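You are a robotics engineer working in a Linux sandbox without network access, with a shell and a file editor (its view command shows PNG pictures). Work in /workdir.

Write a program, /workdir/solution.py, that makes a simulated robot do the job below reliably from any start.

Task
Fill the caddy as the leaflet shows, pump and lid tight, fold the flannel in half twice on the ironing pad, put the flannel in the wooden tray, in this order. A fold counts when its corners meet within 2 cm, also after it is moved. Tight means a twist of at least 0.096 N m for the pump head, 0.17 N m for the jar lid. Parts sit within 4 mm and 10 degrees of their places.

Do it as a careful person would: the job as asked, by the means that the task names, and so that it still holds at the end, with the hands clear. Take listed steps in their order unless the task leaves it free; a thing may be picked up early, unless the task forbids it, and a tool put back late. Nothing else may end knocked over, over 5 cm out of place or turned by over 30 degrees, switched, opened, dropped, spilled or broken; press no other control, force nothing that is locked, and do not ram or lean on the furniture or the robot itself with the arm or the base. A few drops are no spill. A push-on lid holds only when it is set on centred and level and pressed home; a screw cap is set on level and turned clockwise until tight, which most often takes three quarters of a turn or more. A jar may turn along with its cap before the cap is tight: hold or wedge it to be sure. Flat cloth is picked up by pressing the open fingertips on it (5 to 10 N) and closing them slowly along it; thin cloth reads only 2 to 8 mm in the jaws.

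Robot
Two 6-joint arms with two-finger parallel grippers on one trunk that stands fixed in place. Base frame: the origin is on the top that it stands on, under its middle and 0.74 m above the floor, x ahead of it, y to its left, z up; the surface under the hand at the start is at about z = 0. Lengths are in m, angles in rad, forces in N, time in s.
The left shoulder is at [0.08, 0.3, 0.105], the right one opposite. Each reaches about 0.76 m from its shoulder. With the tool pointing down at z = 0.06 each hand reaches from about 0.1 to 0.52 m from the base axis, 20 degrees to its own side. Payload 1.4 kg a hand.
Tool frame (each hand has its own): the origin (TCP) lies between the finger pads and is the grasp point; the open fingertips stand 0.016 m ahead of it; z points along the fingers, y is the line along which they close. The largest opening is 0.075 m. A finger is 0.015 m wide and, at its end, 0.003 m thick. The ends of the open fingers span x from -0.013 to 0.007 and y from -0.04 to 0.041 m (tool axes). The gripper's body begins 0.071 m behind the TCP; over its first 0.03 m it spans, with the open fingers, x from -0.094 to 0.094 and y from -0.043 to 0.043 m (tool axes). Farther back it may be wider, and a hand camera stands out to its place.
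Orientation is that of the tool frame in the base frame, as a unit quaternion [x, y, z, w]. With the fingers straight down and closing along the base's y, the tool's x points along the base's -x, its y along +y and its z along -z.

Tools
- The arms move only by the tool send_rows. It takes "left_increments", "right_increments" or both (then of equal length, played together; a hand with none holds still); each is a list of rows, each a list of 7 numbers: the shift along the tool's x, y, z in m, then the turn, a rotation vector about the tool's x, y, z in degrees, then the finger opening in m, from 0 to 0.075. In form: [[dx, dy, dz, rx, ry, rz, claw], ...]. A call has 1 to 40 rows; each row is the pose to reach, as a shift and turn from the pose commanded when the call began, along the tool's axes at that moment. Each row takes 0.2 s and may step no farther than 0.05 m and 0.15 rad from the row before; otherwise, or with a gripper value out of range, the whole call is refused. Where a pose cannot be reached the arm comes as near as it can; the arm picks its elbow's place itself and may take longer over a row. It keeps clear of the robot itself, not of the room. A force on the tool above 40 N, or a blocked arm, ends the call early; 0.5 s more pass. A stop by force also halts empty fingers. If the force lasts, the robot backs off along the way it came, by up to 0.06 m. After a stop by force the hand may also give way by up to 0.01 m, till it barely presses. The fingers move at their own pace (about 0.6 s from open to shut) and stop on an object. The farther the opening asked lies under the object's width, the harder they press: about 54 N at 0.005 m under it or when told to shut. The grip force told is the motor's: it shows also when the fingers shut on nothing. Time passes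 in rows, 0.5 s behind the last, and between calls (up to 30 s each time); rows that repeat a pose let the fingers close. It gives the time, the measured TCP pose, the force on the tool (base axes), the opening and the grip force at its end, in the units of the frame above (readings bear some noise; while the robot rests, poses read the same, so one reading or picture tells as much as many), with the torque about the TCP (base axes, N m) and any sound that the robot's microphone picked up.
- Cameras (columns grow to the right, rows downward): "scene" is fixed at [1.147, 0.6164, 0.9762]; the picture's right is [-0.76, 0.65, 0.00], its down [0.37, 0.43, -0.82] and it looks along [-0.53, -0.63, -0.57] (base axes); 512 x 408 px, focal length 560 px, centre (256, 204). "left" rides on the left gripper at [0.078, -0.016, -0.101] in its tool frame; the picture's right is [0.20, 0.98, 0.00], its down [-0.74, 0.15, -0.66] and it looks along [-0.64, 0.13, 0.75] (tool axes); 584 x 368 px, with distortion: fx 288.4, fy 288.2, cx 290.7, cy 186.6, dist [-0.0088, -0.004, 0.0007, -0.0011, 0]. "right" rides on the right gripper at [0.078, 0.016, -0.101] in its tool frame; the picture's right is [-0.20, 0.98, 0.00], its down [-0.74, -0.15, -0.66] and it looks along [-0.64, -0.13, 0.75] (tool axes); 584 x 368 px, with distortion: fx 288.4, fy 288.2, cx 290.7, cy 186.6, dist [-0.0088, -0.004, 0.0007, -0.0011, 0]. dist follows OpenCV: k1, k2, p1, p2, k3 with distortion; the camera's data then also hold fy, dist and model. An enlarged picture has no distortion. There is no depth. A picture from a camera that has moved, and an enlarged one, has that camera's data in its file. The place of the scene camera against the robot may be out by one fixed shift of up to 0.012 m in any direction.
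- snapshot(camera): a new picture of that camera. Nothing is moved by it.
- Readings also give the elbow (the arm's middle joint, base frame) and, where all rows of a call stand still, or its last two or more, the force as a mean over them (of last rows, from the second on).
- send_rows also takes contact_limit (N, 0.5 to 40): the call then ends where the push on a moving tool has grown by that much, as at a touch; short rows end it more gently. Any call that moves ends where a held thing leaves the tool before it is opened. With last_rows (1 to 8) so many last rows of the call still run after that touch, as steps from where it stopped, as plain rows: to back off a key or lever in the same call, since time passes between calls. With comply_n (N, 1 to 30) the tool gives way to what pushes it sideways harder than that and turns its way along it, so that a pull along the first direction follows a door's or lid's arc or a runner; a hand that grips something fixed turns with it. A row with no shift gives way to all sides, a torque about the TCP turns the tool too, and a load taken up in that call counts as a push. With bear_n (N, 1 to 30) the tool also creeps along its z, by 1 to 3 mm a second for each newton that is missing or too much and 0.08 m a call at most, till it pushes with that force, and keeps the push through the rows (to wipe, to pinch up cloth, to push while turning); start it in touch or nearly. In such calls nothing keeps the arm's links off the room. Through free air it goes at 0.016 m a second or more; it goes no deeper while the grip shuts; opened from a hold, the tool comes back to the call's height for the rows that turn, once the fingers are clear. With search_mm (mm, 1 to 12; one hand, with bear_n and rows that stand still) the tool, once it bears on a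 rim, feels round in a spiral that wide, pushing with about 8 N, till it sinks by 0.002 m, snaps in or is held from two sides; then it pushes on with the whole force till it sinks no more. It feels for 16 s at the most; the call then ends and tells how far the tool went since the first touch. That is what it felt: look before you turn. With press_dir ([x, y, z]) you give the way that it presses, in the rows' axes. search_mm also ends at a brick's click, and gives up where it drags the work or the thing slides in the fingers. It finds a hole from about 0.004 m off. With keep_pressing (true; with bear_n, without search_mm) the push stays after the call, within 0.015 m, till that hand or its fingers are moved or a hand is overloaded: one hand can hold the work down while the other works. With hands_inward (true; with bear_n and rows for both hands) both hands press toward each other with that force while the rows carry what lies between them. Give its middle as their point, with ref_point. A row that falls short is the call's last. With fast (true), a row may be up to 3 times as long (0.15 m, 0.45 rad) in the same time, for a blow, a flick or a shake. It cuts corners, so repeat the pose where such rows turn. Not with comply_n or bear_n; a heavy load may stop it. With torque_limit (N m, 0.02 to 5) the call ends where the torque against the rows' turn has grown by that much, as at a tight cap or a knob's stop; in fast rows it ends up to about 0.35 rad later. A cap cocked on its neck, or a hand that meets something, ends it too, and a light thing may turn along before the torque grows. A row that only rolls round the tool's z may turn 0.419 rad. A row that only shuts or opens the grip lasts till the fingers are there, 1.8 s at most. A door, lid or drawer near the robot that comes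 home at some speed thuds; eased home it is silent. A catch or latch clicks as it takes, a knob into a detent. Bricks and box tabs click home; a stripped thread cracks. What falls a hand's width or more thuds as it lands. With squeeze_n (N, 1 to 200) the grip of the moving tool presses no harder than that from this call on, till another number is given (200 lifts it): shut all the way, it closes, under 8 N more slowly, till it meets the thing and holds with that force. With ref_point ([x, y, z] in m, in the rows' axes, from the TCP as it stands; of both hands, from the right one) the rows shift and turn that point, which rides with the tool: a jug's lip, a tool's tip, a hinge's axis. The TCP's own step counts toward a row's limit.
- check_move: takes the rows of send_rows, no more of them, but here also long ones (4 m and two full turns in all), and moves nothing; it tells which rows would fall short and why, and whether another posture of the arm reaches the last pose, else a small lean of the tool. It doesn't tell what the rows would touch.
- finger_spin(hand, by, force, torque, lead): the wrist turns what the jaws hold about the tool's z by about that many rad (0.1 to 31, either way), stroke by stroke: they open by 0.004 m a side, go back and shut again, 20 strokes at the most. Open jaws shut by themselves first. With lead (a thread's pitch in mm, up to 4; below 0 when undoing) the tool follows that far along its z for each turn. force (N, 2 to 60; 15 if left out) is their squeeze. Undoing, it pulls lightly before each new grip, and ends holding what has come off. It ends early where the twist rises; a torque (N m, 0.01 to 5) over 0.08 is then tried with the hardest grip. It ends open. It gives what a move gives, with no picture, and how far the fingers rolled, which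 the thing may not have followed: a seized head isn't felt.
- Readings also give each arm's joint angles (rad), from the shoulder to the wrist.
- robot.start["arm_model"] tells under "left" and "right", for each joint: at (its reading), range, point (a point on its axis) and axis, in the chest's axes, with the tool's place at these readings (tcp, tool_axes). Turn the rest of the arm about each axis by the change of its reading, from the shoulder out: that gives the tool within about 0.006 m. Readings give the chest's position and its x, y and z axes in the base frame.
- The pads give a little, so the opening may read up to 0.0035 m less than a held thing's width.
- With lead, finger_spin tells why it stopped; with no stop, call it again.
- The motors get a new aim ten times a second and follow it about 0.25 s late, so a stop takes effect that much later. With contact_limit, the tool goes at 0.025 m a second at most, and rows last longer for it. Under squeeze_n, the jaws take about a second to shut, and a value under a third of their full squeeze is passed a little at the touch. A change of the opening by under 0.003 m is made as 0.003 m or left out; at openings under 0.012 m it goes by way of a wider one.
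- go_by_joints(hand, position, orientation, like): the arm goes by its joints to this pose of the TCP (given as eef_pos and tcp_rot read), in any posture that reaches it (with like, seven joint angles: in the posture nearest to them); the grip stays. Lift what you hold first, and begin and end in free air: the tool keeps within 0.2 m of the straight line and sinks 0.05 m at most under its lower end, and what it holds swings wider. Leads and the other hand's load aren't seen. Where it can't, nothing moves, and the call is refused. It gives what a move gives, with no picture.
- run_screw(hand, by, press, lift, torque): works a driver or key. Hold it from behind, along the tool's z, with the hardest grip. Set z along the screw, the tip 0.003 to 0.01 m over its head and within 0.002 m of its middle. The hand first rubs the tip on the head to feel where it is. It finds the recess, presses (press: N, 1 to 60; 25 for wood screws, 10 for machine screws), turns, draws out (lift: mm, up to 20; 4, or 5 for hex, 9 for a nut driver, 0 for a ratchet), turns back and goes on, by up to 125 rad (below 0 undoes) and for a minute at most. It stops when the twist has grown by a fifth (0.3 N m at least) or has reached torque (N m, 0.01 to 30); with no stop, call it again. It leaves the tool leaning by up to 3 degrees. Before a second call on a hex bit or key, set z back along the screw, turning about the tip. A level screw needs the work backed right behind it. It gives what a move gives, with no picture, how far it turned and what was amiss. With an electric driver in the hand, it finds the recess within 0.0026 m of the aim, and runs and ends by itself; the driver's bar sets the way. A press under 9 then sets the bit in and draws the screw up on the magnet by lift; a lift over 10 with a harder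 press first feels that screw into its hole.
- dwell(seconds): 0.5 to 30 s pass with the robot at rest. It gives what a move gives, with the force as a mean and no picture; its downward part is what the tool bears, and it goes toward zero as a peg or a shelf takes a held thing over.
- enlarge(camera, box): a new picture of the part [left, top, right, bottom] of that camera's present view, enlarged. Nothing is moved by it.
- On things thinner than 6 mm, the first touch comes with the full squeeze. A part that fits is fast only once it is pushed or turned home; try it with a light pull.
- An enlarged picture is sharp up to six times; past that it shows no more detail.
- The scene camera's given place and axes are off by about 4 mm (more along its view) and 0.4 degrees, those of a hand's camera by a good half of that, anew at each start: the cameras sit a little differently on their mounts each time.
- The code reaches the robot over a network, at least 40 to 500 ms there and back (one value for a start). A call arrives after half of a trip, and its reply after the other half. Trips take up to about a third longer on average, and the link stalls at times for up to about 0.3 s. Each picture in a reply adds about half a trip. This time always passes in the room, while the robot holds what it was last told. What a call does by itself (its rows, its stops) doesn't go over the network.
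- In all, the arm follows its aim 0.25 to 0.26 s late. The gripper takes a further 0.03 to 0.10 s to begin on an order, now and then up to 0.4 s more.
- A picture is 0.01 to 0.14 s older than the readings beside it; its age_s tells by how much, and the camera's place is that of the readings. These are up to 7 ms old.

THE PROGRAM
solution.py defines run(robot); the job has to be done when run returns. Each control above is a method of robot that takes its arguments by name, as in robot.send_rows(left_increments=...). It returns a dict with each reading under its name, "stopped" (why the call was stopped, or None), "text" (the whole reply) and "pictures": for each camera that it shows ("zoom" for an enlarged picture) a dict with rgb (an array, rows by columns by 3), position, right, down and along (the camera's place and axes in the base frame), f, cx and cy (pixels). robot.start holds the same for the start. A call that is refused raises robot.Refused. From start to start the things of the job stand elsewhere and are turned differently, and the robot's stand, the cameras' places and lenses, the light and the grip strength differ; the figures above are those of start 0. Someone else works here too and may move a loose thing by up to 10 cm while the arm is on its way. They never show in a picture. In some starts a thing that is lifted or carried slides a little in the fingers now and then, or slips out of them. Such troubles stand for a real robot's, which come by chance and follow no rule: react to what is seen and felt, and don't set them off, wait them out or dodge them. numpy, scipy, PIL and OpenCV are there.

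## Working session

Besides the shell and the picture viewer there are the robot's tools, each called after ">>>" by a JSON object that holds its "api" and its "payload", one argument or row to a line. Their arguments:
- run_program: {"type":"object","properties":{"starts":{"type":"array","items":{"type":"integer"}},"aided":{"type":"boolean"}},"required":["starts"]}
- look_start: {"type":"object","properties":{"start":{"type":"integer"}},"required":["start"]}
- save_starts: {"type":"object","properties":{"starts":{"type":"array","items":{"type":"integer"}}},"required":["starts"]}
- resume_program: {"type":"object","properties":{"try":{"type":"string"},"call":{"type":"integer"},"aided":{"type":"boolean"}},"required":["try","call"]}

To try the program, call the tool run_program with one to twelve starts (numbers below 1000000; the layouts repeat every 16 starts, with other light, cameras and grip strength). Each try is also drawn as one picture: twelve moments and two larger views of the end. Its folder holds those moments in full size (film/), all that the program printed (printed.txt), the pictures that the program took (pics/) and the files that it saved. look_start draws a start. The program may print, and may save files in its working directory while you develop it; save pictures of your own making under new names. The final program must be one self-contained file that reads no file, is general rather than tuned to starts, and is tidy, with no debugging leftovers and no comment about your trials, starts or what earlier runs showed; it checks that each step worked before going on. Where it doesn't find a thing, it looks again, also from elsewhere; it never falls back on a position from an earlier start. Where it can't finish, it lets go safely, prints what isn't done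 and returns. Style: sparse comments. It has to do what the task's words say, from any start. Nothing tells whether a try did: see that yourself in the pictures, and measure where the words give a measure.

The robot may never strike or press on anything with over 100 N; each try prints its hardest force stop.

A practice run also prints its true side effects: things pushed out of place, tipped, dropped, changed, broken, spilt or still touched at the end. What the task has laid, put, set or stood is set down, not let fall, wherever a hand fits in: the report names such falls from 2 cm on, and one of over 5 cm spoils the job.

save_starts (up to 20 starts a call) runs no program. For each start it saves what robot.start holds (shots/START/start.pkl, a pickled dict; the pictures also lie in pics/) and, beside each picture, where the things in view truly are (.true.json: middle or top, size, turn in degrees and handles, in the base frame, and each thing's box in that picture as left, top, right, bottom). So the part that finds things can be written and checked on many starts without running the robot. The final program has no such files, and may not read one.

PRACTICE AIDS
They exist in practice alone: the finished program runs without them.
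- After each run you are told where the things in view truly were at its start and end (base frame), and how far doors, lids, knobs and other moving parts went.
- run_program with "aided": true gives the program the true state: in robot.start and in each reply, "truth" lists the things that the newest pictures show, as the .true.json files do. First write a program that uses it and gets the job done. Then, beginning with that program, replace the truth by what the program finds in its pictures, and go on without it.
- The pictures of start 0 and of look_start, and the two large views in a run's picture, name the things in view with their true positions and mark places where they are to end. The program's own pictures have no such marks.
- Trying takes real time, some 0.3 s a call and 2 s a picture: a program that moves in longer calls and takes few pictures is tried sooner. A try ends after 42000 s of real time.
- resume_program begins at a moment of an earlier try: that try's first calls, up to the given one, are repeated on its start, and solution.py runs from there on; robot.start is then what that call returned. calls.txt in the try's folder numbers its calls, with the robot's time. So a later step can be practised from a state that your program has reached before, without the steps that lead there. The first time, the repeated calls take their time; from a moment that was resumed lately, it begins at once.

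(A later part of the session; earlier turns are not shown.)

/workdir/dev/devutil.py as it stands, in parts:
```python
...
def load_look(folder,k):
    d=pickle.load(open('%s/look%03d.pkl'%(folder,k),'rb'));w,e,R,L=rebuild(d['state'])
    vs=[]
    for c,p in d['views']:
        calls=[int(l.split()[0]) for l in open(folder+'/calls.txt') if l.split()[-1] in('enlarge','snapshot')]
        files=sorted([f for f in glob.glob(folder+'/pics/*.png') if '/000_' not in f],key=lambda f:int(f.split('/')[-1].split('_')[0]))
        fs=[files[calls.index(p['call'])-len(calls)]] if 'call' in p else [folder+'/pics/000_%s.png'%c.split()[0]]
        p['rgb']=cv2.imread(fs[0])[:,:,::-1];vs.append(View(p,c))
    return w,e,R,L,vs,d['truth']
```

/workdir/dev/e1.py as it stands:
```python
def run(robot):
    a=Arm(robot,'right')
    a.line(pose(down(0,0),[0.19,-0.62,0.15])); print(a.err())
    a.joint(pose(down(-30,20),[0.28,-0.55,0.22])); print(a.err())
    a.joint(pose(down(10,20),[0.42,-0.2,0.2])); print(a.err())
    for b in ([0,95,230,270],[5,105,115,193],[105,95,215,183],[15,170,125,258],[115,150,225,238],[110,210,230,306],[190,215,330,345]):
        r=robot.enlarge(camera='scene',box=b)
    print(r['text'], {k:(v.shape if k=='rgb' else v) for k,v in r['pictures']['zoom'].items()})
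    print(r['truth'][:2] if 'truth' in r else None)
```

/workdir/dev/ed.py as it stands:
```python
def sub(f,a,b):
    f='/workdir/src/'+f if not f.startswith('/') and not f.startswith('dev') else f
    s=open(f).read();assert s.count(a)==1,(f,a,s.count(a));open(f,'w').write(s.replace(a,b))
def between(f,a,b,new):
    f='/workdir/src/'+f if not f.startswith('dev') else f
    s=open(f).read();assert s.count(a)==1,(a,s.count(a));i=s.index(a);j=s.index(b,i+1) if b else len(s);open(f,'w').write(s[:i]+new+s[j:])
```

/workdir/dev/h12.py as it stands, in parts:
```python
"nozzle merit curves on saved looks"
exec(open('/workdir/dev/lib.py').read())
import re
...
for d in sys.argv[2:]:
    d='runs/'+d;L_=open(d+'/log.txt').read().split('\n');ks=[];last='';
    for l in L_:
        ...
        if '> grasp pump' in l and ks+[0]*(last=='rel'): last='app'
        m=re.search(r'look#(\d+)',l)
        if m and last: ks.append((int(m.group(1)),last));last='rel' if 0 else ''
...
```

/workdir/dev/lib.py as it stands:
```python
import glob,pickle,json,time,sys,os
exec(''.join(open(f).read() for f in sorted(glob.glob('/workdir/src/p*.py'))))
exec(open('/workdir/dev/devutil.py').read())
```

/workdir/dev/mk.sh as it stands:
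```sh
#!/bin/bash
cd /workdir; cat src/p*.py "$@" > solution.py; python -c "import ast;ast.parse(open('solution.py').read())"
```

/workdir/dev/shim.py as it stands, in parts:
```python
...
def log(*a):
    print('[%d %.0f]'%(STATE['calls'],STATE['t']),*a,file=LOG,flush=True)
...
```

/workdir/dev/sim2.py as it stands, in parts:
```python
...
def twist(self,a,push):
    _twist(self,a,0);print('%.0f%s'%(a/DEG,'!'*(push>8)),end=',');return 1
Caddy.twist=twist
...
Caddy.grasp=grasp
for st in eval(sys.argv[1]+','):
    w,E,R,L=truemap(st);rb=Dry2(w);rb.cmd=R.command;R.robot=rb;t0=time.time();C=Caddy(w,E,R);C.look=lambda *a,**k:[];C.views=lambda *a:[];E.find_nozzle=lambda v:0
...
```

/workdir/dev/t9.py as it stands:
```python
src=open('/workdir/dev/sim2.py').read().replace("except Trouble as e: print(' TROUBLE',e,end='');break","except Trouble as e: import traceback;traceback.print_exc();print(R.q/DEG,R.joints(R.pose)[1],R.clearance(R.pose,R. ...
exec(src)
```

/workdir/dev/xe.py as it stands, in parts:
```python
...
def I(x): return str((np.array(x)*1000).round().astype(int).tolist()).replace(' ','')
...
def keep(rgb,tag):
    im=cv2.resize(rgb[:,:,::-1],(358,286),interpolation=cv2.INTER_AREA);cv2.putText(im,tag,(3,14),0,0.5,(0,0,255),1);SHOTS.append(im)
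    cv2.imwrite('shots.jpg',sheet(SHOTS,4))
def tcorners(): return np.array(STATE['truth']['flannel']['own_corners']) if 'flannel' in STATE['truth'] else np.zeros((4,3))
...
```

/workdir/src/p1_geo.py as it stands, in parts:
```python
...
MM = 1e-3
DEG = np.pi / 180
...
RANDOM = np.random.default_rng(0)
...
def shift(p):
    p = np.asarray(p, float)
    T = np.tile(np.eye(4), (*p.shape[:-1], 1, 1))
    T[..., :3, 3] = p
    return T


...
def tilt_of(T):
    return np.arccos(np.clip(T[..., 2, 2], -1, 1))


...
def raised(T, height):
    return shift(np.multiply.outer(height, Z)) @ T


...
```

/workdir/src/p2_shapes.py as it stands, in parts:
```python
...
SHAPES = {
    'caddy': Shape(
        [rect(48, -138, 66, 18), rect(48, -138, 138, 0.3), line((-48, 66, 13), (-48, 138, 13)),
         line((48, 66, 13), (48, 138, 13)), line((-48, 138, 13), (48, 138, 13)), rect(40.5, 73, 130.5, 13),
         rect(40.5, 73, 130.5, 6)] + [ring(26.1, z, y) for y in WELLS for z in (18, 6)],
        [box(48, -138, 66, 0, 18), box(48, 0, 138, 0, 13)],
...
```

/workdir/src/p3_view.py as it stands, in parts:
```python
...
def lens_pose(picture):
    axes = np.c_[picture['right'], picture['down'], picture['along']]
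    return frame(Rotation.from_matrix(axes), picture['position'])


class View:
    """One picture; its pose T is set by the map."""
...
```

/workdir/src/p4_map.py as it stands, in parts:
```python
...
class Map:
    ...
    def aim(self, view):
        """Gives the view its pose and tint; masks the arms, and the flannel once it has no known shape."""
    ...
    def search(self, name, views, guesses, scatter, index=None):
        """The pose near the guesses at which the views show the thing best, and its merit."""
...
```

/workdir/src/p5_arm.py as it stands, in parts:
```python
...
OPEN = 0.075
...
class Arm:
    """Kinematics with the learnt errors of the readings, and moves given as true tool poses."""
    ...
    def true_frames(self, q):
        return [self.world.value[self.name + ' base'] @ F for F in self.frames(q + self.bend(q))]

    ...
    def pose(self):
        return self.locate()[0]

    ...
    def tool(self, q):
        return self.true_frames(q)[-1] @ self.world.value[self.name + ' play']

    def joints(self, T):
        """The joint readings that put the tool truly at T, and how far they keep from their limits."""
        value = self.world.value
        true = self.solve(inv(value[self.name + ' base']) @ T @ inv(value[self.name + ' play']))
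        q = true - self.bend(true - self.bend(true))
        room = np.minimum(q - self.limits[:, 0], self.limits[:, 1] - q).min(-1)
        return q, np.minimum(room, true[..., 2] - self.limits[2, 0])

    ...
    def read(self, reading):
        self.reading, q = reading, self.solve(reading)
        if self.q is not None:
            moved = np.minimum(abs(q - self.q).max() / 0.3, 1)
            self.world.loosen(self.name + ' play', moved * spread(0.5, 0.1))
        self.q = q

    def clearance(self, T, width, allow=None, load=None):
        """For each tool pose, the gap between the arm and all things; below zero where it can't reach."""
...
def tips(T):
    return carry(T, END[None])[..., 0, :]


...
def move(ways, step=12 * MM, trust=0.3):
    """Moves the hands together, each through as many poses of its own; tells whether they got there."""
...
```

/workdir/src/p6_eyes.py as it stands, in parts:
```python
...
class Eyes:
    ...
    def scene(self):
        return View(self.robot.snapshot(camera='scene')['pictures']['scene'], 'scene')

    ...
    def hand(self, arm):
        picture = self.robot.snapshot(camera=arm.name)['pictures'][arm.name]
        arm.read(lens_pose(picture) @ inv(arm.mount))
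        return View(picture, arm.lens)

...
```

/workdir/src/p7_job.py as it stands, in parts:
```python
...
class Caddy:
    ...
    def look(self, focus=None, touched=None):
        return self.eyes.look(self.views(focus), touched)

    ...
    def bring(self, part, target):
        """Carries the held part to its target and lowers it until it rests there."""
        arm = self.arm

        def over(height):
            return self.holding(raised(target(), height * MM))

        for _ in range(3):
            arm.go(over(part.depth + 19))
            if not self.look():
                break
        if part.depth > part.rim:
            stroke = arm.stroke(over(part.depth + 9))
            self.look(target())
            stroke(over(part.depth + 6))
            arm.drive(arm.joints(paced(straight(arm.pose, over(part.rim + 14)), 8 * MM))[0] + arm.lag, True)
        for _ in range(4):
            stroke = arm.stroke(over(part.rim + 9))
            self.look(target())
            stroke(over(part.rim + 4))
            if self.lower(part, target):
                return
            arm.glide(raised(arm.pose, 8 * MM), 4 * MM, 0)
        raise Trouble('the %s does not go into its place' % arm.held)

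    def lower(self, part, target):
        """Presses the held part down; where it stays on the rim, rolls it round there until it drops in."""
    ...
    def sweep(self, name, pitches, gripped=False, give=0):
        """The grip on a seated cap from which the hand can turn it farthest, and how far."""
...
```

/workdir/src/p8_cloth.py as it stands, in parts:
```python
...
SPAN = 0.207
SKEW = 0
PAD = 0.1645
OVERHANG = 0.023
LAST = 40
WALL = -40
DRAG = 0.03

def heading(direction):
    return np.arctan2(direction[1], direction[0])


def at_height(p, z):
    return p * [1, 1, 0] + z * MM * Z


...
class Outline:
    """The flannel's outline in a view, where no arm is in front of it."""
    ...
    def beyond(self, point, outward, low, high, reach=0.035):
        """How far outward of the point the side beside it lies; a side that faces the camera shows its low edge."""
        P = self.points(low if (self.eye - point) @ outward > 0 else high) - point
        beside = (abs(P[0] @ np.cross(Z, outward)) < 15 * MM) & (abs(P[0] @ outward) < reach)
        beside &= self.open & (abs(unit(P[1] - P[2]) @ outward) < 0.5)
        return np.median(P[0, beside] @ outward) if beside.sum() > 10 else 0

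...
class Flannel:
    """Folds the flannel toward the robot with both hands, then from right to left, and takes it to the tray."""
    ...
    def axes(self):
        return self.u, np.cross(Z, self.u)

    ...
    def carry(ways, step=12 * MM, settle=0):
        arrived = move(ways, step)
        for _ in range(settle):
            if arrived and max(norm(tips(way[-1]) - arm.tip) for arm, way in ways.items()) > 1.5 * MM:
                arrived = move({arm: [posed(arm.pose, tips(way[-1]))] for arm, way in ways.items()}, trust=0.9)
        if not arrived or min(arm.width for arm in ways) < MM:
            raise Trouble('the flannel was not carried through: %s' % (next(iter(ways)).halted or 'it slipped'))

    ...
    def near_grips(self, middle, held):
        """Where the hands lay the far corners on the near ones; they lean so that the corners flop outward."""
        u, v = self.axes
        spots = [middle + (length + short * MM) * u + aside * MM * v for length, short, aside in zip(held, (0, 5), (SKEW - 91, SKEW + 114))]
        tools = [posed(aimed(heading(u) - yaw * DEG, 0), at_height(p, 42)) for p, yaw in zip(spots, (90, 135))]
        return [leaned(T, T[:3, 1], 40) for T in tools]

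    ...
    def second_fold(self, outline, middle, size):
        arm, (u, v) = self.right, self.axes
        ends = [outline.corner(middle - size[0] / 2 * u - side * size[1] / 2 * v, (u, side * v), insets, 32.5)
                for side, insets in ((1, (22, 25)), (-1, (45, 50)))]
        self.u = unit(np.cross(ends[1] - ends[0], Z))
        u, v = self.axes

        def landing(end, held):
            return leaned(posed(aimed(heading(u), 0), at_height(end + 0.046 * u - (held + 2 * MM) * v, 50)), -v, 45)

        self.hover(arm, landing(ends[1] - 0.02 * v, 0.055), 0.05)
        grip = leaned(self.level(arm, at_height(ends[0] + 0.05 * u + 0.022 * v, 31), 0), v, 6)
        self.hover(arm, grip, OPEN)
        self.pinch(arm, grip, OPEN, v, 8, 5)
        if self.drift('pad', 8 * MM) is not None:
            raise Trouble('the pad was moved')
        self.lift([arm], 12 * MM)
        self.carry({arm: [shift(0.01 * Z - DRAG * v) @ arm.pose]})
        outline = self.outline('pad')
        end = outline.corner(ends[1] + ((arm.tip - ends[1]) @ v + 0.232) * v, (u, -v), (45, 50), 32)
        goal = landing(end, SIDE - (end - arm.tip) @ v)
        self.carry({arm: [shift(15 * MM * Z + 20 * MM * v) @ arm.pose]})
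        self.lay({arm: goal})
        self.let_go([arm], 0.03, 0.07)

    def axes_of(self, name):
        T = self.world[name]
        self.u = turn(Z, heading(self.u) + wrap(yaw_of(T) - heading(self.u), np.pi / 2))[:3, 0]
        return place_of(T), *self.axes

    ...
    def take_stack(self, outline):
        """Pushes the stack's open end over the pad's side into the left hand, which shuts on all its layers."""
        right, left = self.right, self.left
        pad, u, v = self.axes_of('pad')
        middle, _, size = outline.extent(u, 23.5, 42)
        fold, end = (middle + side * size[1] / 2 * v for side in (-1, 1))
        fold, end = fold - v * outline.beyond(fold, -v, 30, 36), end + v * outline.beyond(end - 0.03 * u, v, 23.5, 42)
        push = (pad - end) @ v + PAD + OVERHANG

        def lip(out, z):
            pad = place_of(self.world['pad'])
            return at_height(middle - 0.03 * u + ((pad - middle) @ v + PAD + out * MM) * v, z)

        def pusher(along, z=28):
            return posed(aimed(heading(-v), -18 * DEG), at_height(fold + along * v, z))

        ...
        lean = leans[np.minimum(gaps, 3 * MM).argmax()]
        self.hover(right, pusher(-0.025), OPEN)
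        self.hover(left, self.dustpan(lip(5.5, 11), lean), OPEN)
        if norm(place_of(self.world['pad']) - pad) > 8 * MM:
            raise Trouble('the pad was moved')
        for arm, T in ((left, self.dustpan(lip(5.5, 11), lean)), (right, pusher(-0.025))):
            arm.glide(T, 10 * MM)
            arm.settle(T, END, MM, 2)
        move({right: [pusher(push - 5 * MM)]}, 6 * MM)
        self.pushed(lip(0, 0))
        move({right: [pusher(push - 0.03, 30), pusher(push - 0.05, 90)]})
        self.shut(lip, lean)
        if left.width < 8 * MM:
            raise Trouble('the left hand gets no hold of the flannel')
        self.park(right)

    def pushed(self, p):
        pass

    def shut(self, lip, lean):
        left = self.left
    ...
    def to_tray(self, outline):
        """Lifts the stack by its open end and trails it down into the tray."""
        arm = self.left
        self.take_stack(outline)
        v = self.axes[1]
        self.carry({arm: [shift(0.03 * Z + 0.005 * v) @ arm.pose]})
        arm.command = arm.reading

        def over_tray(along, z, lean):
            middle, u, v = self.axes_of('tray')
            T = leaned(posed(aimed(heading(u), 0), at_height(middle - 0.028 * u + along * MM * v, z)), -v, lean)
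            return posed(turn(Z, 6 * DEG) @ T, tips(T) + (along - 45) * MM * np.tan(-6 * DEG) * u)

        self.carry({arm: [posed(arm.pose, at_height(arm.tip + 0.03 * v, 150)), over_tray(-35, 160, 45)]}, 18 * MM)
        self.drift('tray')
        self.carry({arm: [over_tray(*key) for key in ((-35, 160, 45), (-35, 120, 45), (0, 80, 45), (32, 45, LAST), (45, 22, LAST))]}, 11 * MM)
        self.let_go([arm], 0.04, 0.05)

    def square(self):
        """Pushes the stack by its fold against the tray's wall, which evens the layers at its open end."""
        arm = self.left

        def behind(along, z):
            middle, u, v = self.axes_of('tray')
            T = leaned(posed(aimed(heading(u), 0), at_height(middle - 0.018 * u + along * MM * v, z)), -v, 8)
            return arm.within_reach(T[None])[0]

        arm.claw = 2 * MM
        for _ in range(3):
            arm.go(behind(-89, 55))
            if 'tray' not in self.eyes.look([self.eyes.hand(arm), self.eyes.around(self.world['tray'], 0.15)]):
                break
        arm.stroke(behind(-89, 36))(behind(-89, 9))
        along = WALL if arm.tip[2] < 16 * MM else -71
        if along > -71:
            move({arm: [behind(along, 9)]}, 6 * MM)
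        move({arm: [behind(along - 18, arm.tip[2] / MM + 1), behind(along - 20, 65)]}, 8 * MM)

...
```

```bash
cd /workdir; sed -i "s#'src/p#'p#g" /tmp/e1.py; cat > /tmp/h.py <<'E'
s=open('/workdir/dev/sim2.py').read()
s=s.replace("for st in eval(","""_route=Arm.route
def route(a,g):
    t=time.time();p=_route(a,g)
    if a.held: f=(p@a.world.value[a.held])[:,2,3]*1000;print(' [%.0f/%.0f n%d %.1fs]'%(f.max(),f[-1],len(p),time.time()-t),end='')
    return p
Arm.route=route
for st in eval(""").replace("print('%.0f%s'%(a/DEG,'!'*(push>8)),end=',');","")
exec(s)
E
(for s in 0 4 9 12; do python /tmp/h.py $s & done; wait) 2>&1 | cut -c1-600; python /tmp/e1.py; echo; for s in 0 4 9 12; do python /tmp/h.py $s > /tmp/h$s.txt 2>&1 & done; wait; cat /tmp/h{0,4,9,12}.txt | cut -c1-600
```

```text
9  [76/37 n12 0.1s] bottle 0.22/22 [189/170 n11 0.1s] pump 0.03/5 [104/37 n14 0.1s] jar 0.27/-2 [147/67 n20 0.4s] lid 0.13/-1 [81/37 n16 0.4s] holder 0.22/8 [120/32 n23 0.2s] dish 0.12/5 [58/41 n8 0.1s] rest 0.37/7 [120/58 n13 0.1s] tealight 0.25/7 [97/51 n16 0.1s] soap 0.36/5 [78/66 n12 0.2s] shade 0.28/14  sim 641 s, cpu 18
0  [73/37 n10 0.1s] bottle 0.20/22 [170/170 n7 0.1s] pump 0.08/5 [60/37 n24 0.1s] jar 0.21/6 [207/67 n20 0.4s] lid 0.18/0 [212/37 n20 0.3s] holder 0.14/8 (spot) [20/19 n7 0.0s] [165/32 n23 0.2s] dish 0.16/1 [58/41 n9 0.1s] rest 0.37/7 [104/58 n13 0.1s] tealight 0.22/7 [165/51 n18 0.1s] soap 0.38/5 [80/66 n12 0.2s] shade 0.30/11  sim 690 s, cpu 20
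12  [75/37 n9 0.1s] bottle 0.26/22 [170/170 n7 0.1s] pump 0.03/5 [99/37 n13 0.2s] jar 0.23/-0 [200/67 n19 0.4s] lid 0.13/-1 [123/37 n15 0.3s] holder 0.22/8 (spot) [66/19 n10 0.1s] [141/32 n20 0.2s] dish 0.17/5 [58/41 n9 0.0s] rest 0.37/7 [84/58 n22 0.2s] tealight 0.37/7 [100/51 n18 0.0s] soap 0.37/5 [80/66 n12 0.1s] shade 0.28/14  sim 685 s, cpu 21
4  [74/37 n12 0.1s] bottle 0.21/22 [170/170 n7 0.1s] pump 0.03/5 [98/37 n12 0.2s] jar 0.21/6 [87/67 n14 0.6s] lid 0.09/-1 [206/37 n20 0.4s] holder 0.11/8 (spot) [54/19 n20 0.1s] [126/32 n14 0.0s] dish 0.20/5 [58/41 n9 0.1s] rest 0.37/7 [75/58 n32 0.0s] tealight 0.22/7 [166/51 n22 0.0s] soap 0.29/5 [66/66 n9 0.1s] shade 0.32/11  sim 646 s, cpu 22

0  [37/37 n13 0.3s] bottle 0.20/22 [170/170 n12 0.2s] pump 0.08/5 [37/37 n27 0.3s] jar 0.21/6 [207/67 n20 1.2s] lid 0.18/0 [213/37 n20 0.8s] holder 0.09/10 (spot) [28/19 n11 0.1s] [165/32 n23 0.8s] dish 0.16/-1 [41/41 n13 0.3s] rest 0.36/9 [60/58 n13 0.2s] tealight 0.21/9 [88/51 n24 0.5s] soap 0.28/5 [66/66 n17 0.3s] shade 0.25/11  sim 695 s, cpu 24
4  [38/37 n15 0.2s] bottle 0.21/22 [170/170 n12 0.1s] pump 0.03/5 [46/37 n13 0.4s] jar 0.21/6 [87/67 n14 1.2s] lid 0.09/-1 [83/37 n23 0.4s] holder 0.11/10 (spot) [54/19 n20 0.6s] [85/32 n19 0.2s] dish 0.14/6 [41/41 n13 0.2s] rest 0.36/9 [58/58 n34 0.2s] tealight 0.21/9 [91/51 n28 0.3s] soap 0.18/5 [66/66 n14 0.1s] shade 0.32/11  sim 653 s, cpu 24
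9  [37/37 n15 0.3s] bottle 0.22/22 [170/170 n12 0.2s] pump 0.03/5 [48/37 n13 0.2s] jar 0.27/-1 [147/67 n20 1.2s] lid 0.13/-1 [80/37 n20 1.0s] holder 0.19/10 [120/32 n23 0.7s] dish 0.12/5 [46/41 n11 0.3s] rest 0.36/9 [58/58 n14 0.2s] tealight 0.24/9 [63/51 n18 0.1s] soap 0.35/5 [66/66 n15 0.3s] shade 0.28/14  sim 644 s, cpu 20
12  [37/37 n11 0.3s] bottle 0.26/22 [170/170 n12 0.2s] pump 0.03/5 [46/37 n13 0.4s] jar 0.23/-1 [200/67 n19 1.1s] lid 0.13/-1 [123/37 n15 1.0s] holder 0.22/10 (spot) [35/19 n14 0.2s] [85/32 n24 0.6s] dish 0.05/6 [46/41 n11 0.3s] rest 0.36/9 [78/58 n21 0.5s] tealight 0.26/9 [76/51 n21 0.3s] soap 0.37/5 [66/66 n17 0.2s] shade 0.24/14  sim 688 s, cpu 24
```

```bash
cd /workdir; cat > /tmp/h2.py <<'E'
s=open('/workdir/dev/sim2.py').read()
s=s.replace("for st in eval(","""_route=Arm.route
def route(a,g):
    p=_route(a,g)
    if a.held:
        f=(p@a.world.value[a.held])[:,2,3]*1000
        if f.max()>f[-1]+50:
            print('\\n',a.held,'%.0f'%f.max(),(a.q/DEG).round(),(a.joints(g)[0]/DEG).round(),(a.tip*1000).round(),(tips(g)*1000).round(),'pitch %.0f'%(180-tilt_of(g)/DEG))
            load=carry(a.world.value[a.held],SHAPES[a.held].skin)
            for k,(bend,way) in enumerate(a.arches(np.array([a.pose,g]))):
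                if bend==0 and k%9==0:
                    out=[]
                    for x,y in zip(way,way[1:]):
                        T=a.sweep(x,y,np.linspace(0,1,20));c=a.clearance(T,a.width,load=load);i=c.argmin()
                        who=[n for n in a.world.things if n!=a.held and a.clearance(T[i],a.width,{n:1},load=load)>c[i]+1e-5]
                        out.append('%.0f@%d%s r%.2f'%(c[i]*1000,i,who,a.joints(T)[1].min()))
                    print('   h',k//3*10,out,'tilt %.0f'%(tilt_of(a.tool(way[2])@a.world.value[a.held])/DEG))
    return p
Arm.route=route
for st in eval(""").replace("print('%.0f%s'%(a/DEG,'!'*(push>8)),end=',');","")
exec(s)
E
for s in 0 9; do python /tmp/h2.py $s > /tmp/h$s.txt 2>&1 & done; wait; cat /tmp/h{0,9}.txt | cut -c1-200
```

```text
0  bottle 0.20/22 pump 0.08/5 jar 0.21/6
 lid 207 [-56.  53.  39.  53. -15. -23.] [-68.   3. 101.  40. -13. -19.] [ 418. -772.   23.] [ 232. -653.   75.] pitch 37
   h 0 ['15@19[] r0.57', "2@19['pump'] r0.57", "-7@12['bottle'] r0.97", "15@0['bottle'] r1.05"] tilt 0
   h 30 ['15@0[] r0.44', "12@19['pump'] r0.44", "-7@7['pump'] r0.91", "15@0['bottle'] r1.05"] tilt 0
   h 60 ['15@0[] r0.25', "21@8['pump'] r0.25", "-4@8['pump'] r0.81", "15@9['bottle'] r1.05"] tilt 0
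   h 90 ['-150@19[] r-0.12', '-150@0[] r-0.12', "-2@11['pump'] r0.63", "15@14['bottle'] r0.93"] tilt 0
   h 120 ['-150@19[] r-0.12', '-150@0[] r-0.12', "20@15['pump'] r0.55", "14@16['bottle'] r0.81"] tilt 0
 lid 0.18/0
 holder 213 [-44.  55.  27.  84.  -4. -20.] [-58.  11.  90.  70.  13.  54.] [ 424. -654.   35.] [ 230. -586.   57.] pitch 15
   h 0 ['15@19[] r0.31', "-19@11['block'] r0.31", "-13@0['block'] r0.43", "15@0['lid'] r0.55"] tilt 3
   h 30 ['15@0[] r0.07', "2@6['block'] r0.07", "7@15['lid'] r0.32", "15@9['lid'] r0.52"] tilt 3
   h 60 ['-150@19[] r-0.12', '-150@0[] r-0.12', '22@0[] r0.19', "15@15['lid'] r0.41"] tilt 3
   h 90 ['-150@19[] r-0.12', '-150@0[] r-0.12', '22@0[] r0.10', "14@17['lid'] r0.29"] tilt 3
   h 120 ['-158@19[] r-0.13', '-158@0[] r-0.13', '-30@0[] r0.02', "14@17['lid'] r0.16"] tilt 3
 holder 0.09/10 (spot)
 dish 165 [-53.  54.  29.  83.   8.  29.] [-51.  -1. 106.  65. -11. -51.] [ 363. -706.   28.] [ 231. -513.   45.] pitch 15
   h 0 ['15@19[] r0.33', "-18@7['block'] r0.33", "-6@0['block'] r0.48", "16@0['caddy'] r0.63"] tilt 4
   h 30 ['15@0[] r0.15', "2@4['block'] r0.15", "16@16['holder'] r0.37", "16@19['caddy'] r0.58"] tilt 4
   h 60 ['-150@19[] r-0.12', '-150@0[] r-0.12', '22@0[] r0.21', "16@19['caddy'] r0.46"] tilt 4
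   h 90 ['-150@19[] r-0.12', '-150@0[] r-0.12', '22@0[] r0.13', "16@19['caddy'] r0.34"] tilt 4
   h 120 ['-168@19[] r-0.14', '-168@0[] r-0.14', '22@0[] r0.04', "16@19['caddy'] r0.22"] tilt 4
 dish 0.16/-1 rest 0.36/9 tealight 0.21/9 soap 0.28/5 shade 0.25/11  sim 695 s, cpu 13
9  bottle 0.22/22 pump 0.03/5 jar 0.27/-1
 lid 147 [-55.  53.  39.  52.  16.  20.] [-81.  17.  83.  57. -29. -50.] [ 370. -808.   23.] [ 183. -702.   75.] pitch 37
   h 0 ['15@19[] r0.57', "-5@16['pump'] r0.57", "-12@8['bottle'] r0.79", "12@0['bottle'] r0.79"] tilt 8
   h 30 ['15@0[] r0.44', "-4@19['pump'] r0.44", "-11@10['bottle'] r0.77", "12@0['bottle'] r0.79"] tilt 8
   h 60 ['15@0[] r0.25', "8@19['pump'] r0.25", "-8@11['bottle'] r0.67", "12@19['bottle'] r0.76"] tilt 8
   h 90 ['-150@19[] r-0.12', '-150@0[] r-0.12', "-2@12['pump'] r0.50", "12@19['bottle'] r0.64"] tilt 8
   h 120 ['-150@19[] r-0.12', '-150@0[] r-0.12', "7@11['pump'] r0.41", "12@19['bottle'] r0.52"] tilt 8
 lid 0.13/-1 holder 0.19/10
 dish 120 [-42.  67.  14.  69.  36.  44.] [-84.   0. 111.  63. -43. -81.] [ 450. -769.   30.] [ 183. -563.   47.] pitch 45
   h 0 ['15@19[] r0.12', "-20@19['block'] r0.12", "-24@3['block'] r0.63", "16@0['caddy'] r0.64"] tilt 26
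   h 30 ['-150@19[] r-0.12', '-150@0[] r-0.12', "-12@3['block'] r0.51", "16@19['caddy'] r0.62"] tilt 26
   h 60 ['-150@19[] r-0.12', '-150@0[] r-0.12', "15@0['block'] r0.42", "16@19['caddy'] r0.50"] tilt 26
   h 90 ['-150@19[] r-0.12', '-150@0[] r-0.12', '22@0[] r0.34', "16@19['caddy'] r0.38"] tilt 26
   h 120 ['-150@19[] r-0.12', '-150@0[] r-0.12', '22@0[] r0.26', "16@19['caddy'] r0.27"] tilt 26
 dish 0.12/5 rest 0.36/9 tealight 0.24/9 soap 0.35/5 shade 0.28/14  sim 644 s, cpu 11
```

```bash
cd /workdir; cp src_bak_044/p5_arm.py src/p5_arm.py; cat > /tmp/e2.py <<'E'
exec(open('/workdir/dev/ed.py').read())
between('p5_arm.py','    def route(self, goal):','        width = self.width if self.gripping','''    def postures(self, start, end):
        """Ever more and higher postures to pass through between two others."""
        def between_them(count, least):
            share = RANDOM.uniform(-0.3, 1.3, (count, 1)).clip(0, 1)
            scatter = RANDOM.uniform(least, 1, (count, 1)) * RANDOM.normal(0, (0.2, 0.15, 0.2, 0.25, 0.15, 0.5), (count, 6))
            return start + share * (end - start) + scatter

        def feet(q):
            return (self.tool(q) @ self.world.value[self.held])[..., 2, 3]

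        yield np.zeros((0, 6))
        for rise in (0.01, 0.025, 0.04, 0.06, 0.09) * bool(self.held):
            q, (low, high) = between_them(120, 0), np.sort([feet(start), feet(end)])
            heights = RANDOM.triangular(low, high + rise, high + rise, len(q))
            yield self.joints(raised(self.tool(q), heights - feet(q)))[0]
        yield np.array([start + share * (end - start) - lift * np.eye(6)[1] for share in (0, 0.5, 1) for lift in (0.1, 0.2, 0.3, 0.42)])
        for count in (60, 200, 500):
            yield between_them(count, 0.2) - np.outer(RANDOM.uniform(0.1, 0.5, count), np.eye(6)[1])

    def route(self, goal):
        """A clear way to the goal, low if a thing is held: the shortest through a random road map, checked edge by edge."""
        load = None
        if self.held:
            points = SHAPES[self.held].skin
            load = carry(self.world.value[self.held], points - 6 * MM * Z * (points[:, 2:] < 3 * MM))
''')
between('p5_arm.py','        for count in (0, 60, 200, 500):','            T = self.true_frames(q)[-1]','''        for q in self.postures(*nodes):
            q = np.clip(q, self.limits[:, 0] + 0.1, self.limits[:, 1] - 0.1)
''')
E
python /tmp/e2.py; for s in 0 4 9 12; do python /tmp/h.py $s > /tmp/h$s.txt 2>&1 & done; wait; cat /tmp/h{0,4,9,12}.txt | cut -c1-600
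```

```text
0  [38/37 n10 0.3s] bottle 0.20/22 [170/170 n10 0.1s] pump 0.04/5 [47/37 n24 0.3s] jar 0.21/6 [74/67 n18 1.0s] lid 0.18/-0 [111/37 n21 7.8s] holder 0.09/10 (spot) [20/19 n6 0.0s] [94/32 n21 5.0s] dish 0.08/-1 [44/41 n9 0.3s] rest 0.36/9 [61/58 n13 0.7s] tealight 0.17/9 [75/51 n21 0.8s] soap 0.38/5 [72/66 n11 0.2s] shade 0.27/10  sim 681 s, cpu 35
4  [38/37 n12 0.2s] bottle 0.21/22 [170/170 n10 0.2s] pump 0.03/5 [71/37 n10 2.4s] jar 0.21/6 [90/67 n16 1.6s] lid 0.09/-1 [93/37 n20 4.1s] holder 0.11/10 (spot) [39/19 n23 1.2s] [46/32 n18 0.5s] dish 0.14/6 [50/41 n9 0.2s] rest 0.36/9 [59/58 n33 0.2s] tealight 0.21/9 [55/51 n25 0.5s] soap 0.28/5 [71/66 n12 0.2s] shade 0.32/11  sim 644 s, cpu 33
9  [38/37 n12 0.2s] bottle 0.22/22 [170/170 n10 0.1s] pump 0.02/5 [47/37 n12 1.0s] jar 0.27/-1 [77/67 n18 1.0s] lid 0.13/-1 [102/37 n17 5.1s] holder 0.19/10 [94/32 n28 7.3s] dish 0.12/5 [50/41 n9 0.3s] rest 0.36/9 [58/58 n12 0.2s] tealight 0.24/9 [53/51 n17 0.3s] soap 0.35/5 [66/66 n12 0.2s] shade 0.28/14  sim 636 s, cpu 32
12  [45/37 n8 0.2s] bottle 0.26/22 [170/170 n7 0.1s] pump 0.03/5 [51/37 n12 2.1s] jar 0.23/-1 [76/67 n16 0.6s] lid 0.13/-1 [85/37 n16 4.7s] holder 0.22/10 (spot) [25/19 n11 0.5s] [41/32 n24 1.7s] dish 0.18/6 [41/41 n9 0.2s] rest 0.36/9 [87/58 n24 2.7s] tealight 0.36/9 [61/51 n23 0.5s] soap 0.37/5 [66/66 n12 0.3s] shade 0.10/14  sim 675 s, cpu 34
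```

```bash
cd /workdir; cat > /tmp/o.py <<'E'
exec(open('/workdir/dev/lib.py').read())
import re
for f in sorted(glob.glob('runs/043_*')):
    calls=[int(l.split()[0]) for l in open(f+'/calls.txt') if l.split()[-1] in('enlarge','snapshot')]
    files=sorted([x for x in glob.glob(f+'/pics/*.png') if '/000_' not in x],key=lambda x:int(x.split('/')[-1].split('_')[0]))
    last=0;out=[]
    for l in open(f+'/log.txt'):
        m=re.search(r'look#(\d+)',l)
        if m: last=int(m.group(1))
        m=re.match(r'\[(\d+) .*@ PU (\S+)',l)
        if m:
            try:
                w,e,R,L,vs,tr=load_look(f,last);e.look(vs)
            except Exception as x: out.append('?');continue
            fn=files[calls.index(int(m.group(1)))-len(calls)];p=json.load(open(fn[:-3]+'json'));p=p.get('camera',p) if 'f' not in p else p;p['rgb']=cv2.imread(fn)[:,:,::-1]
            L.read(lens_pose(p)@inv(L.mount));L.width=OPEN;view=View(p,L.lens);w.aim(view)
            F=Flannel(w,e,R,L);pad,u,v=F.axes_of('pad');tip=tips(L.pose@shift(OPEN/2*Y));tip2=tips(L.pose@shift(-OPEN/2*Y));tip=min(tip,tip2,key=lambda t:t[2])
            g=at_height(tip+((pad-tip)@v+PAD+0.014)*v,0);O=Outline(view)
            out.append('%s -> %s'%(m.group(2),[round(14+1000*O.beyond(g+d*u,v,23,23,0.05)) for d in(-0.02,0,0.02)]))
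    print(f[-3:],' | '.join(out))
E
python /tmp/o.py 2>&1 | tail -14 | cut -c1-330
```

```text
108 [-4,0,-2,-3] -> [-4, -4, -3] | [4,-5,4,-5] -> [14, 1, -4] | [8,18,24,15] -> [14, 12, 11]
109 [0,5,0,-3] -> [-2, -1, 3] | [-4,5,-4,-8] -> [-3, -3, -4] | [2,15,4,1] -> [11, 7, 5]
110 [-12,-8,-7,-16] -> [-7, -4, -1] | [-7,-1,2,-9] -> [0, 2, 4] | [4,4,9,26] -> [15, 14, 14]
111 [-14,-11,-7,-16] -> [-15, -14, -13] | [-2,4,8,-4] -> [-2, -3, -2]
112 [5,5,10,-2] -> [4, 4, 4] | [10,13,17,-1] -> [14, 14, 6]
113 [-4,0,3,-5] -> [-5, -3, -1] | [-32,-17,-2,-2] -> [-6, -10, -12] | [-30,-10,-1,3] -> [-3, -3, -1] | [-26,-3,7,22] -> [20, 14, 14]
114 [9,11,8,3] -> [9, 14, 12] | [-13,-2,-7,-12] -> [-14, -9, -11] | [-8,1,-4,-7] -> [-10, -6, -7] | [-4,6,2,0] -> [-6, -2, -3] | [-4,7,7,4] -> [9, 10, 0]
115 [14,13,17,6] -> [14, 14, 11] | [11,15,17,6] -> [10, 5, 4]
116 [13,14,20,5] -> [13, 11, 11] | [9,13,19,0] -> [8, 7, 5]
117 [-6,1,4,-2] -> [-7, -3, -1] | [-4,3,9,24] -> [12, 14, 14]
118 [14,13,18,7] -> [10, 14, 8] | [5,7,11,-7] -> [1, 0, -4]
119 [11,9,5,-5] -> [11, 14, 14] | [15,21,5,-9] -> [14, 14, 12]
```

```bash
cd /workdir; cat > /tmp/e3.py <<'E'
exec(open('/workdir/dev/ed.py').read())
f='p8_cloth.py'
between(f,'SKEW = 0','\n\ndef heading','PAD = 0.1645\n')
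sub(f,'(SKEW - 91, SKEW + 114)','(-91, 114)')
sub(f,'0.01 * Z - DRAG * v','0.01 * Z - 0.03 * v')
sub(f,'(held + 2 * MM) * v','held * v')
sub(f,'PAD + OVERHANG','PAD + 17 * MM')
between(f,'        move({right: [pusher(push - 5 * MM)]}, 6 * MM)','        self.shut(lip, lean)','''        for _ in range(4):
            move({right: [pusher(push)]}, 6 * MM)
            view = self.eyes.hand(left)
            self.world.aim(view)
            short = -Outline(view).beyond(lip(13, 0) - 0.015 * u, v, 23, 23, 0.05)
            if short < 3.5 * MM:
                break
            push += short
        move({right: [pusher(push - 0.03, 30), pusher(push - 0.05, 90)]})
''')
sub(f,'left.width < 8 * MM','left.width < 7.5 * MM')
sub(f,'''    def pushed(self, p):
        pass

''','')
sub(f,'(32, 45, LAST), (45, 22, LAST)','(32, 45, 50), (45, 22, 50)')
sub(f,'along = WALL if','along = -30 if')
E
python /tmp/e3.py; cat > dev/xl.py <<'E'

START=int(os.getcwd().split('start')[-1]) if 'start' in os.getcwd() else 0
def spread_(): c=tcorners();return 1000*norm(c[:,None,:2]-c[:,:2],axis=-1).max()
_shut=Flannel.shut
def shut(F,lip,lean):
    keep(F.eyes.hand(F.left).rgb,'hand');c=tcorners()[[2,1,0,3]]
    pad=STATE['truth'].get('ironing pad',dict(centre=0));v=F.axes[1]
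    log('@ PU',I((c-pad.get('centre',pad.get('top')))@v-PAD),'z',I(c[:,2]),'%.0f'%spread_())
    _shut(F,lip,lean)
    log('@ SH l%d w%.1f'%(lean,F.left.width*1000),I(F.left.tip-lip(0,0)))
Flannel.shut=shut
_beyond=Outline.beyond
def beyond(O,p,o,lo,hi,reach=.035):
    r=_beyond(O,p,o,lo,hi,reach)
    if reach==.05: log('@ OV %.0f'%(13+r*1000))
    return r
Outline.beyond=beyond
_route=Arm.route
def route(a,g):
    p=_route(a,g)
    if a.held: f=(p@a.world.value[a.held])[:,2,3]*1000;log('   route %.0f/%.0f'%(f.max(),f[-1]))
    return p
Arm.route=route
E
sed -n 1,60p dev/sim.py | grep -n "NoOutline" -A14 | head -40; python dev/sim.py 0,1,5 2>&1 | tail -5 | cut -c1-300
```

```text
22:class NoOutline:
23:    _p=Arm.pressing;Arm.pressing=lambda s,path,point,f:NoOutline._p(s,path,point,0*f)
24-    def corner(s,g,*a): return at_height(g,0)
25-for st in eval(sys.argv[1]+','):
26-    w,E,R,L=truemap(st);rb=Dry(w);R.robot=L.robot=rb;t0=time.time()
27-    f=[t for t in json.load(open(f'shots/{st}/pics/000_scene.true.json'))['things'] if t['name']=='flannel'][0];c=np.array(f['own_corners']);d=c[0]-c[3]+c[1]-c[2]
28-    w.set('flannel',shift(c.mean(0)*[1,1,0])@turn(Z,np.arctan2(d[1],d[0]))@shift(-CORNERS.mean(0)*MM),ON_TABLE)
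29-    if 'tray' not in w.things: w.set('tray',shift([.3,.1,0]),ON_TABLE)
30-    for n,p in PARTS.items(): w.set(n,seat_of(n),ON_TABLE,p.base)
31:    F=Flannel(w,E,R,L);F.look=lambda a:None;F.drift=lambda *a:None;E.look=lambda *a:[];E.hand=E.around=lambda *a:0;F.outline=lambda *a:NoOutline();m=place_of(w['flannel'])
32-    print(st)
33-    rb.where='clear';F.stand_clear();rb.where='f1';F.first_fold();rb.where='clear';F.stand_clear();u,v=F.axes;m=m+(np.clip(.225-m[0]+.138,.03,.07)-.07)*u
34:    rb.where='f2';F.second_fold(NoOutline(),m,np.array([.145,.29]));rb.where='clear';F.stand_clear()
35:    rb.where='tray';NoOutline.extent=lambda s,*a:[m+.04*v,0,[.145,.145]];NoOutline.beyond=lambda *a:0;F.to_tray(NoOutline());F.stand_clear();rb.where='sq';F.square();F.stand_clear();print('   sim %.0f s, cpu %.0f'%(rb.n,time.time()-t0),flush=True)
                                                                                                      ~~~~~~~~~^^^^^^^^^^^^^
  File "<string>", line 2140, in to_tray
  File "<string>", line 2117, in take_stack
  File "<string>", line 585, in aim
AttributeError: 'int' object has no attribute 'camera'
```

```bash
cd /workdir; sed -i 's/F=Flannel(w,E,R,L);F.look=/w.aim=lambda v:0;Outline=lambda v:NoOutline();F=Flannel(w,E,R,L);F.look=/' dev/sim.py; python dev/sim.py 0,1,5 2>&1 | tail -12 | cut -c1-250; dev/mk.sh dev/devutil.py dev/shim.py dev/xe.py dev/xg.py dev/xl.py; python -c "
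exec(open('solution.py').read().replace(\"open('log.txt','w')\",\"open('/tmp/log.txt','w')\"))"
```

```text
   sim 145 s, cpu 1
1
    left f1 room 0.80 gap -2 [ 0.2222 -0.1733  0.1236] ('18 link3 piece11', array([-83.,  31.,  62.,  56., -27.,  50.]))
    left tray room 0.84 gap 9 [ 0.2484 -0.1494  0.0509] ('129 hand post', array([-55.,  23., 100.,  11.,  23., -70.]))
    left tray room 0.33 gap 1 [0.2027 0.085  0.0292] ('143 hand post', array([-25., -12., 142.,  18.,  42., -43.]))
    left tray room 0.34 gap 5 [0.2004 0.1236 0.1007] ('149 hand post', array([-23., -14., 142.,  23.,  43., -40.]))
   sim 148 s, cpu 1
5
    left tray room 0.95 gap 8 [ 0.2593 -0.0919  0.0492] ('127 hand post', array([-48.,  18., 107.,  14.,  31., -61.]))
    left tray room 0.66 gap 1 [0.2795 0.1464 0.028 ] ('244 link0 post', array([ -7.,  14., 114.,  54.,  50.,   1.]))
    left tray room 0.37 gap 5 [0.2847 0.1845 0.1   ] ('245 link0 post', array([  1.,   9., 101.,  80.,  49.,  13.]))
   sim 145 s, cpu 1
```

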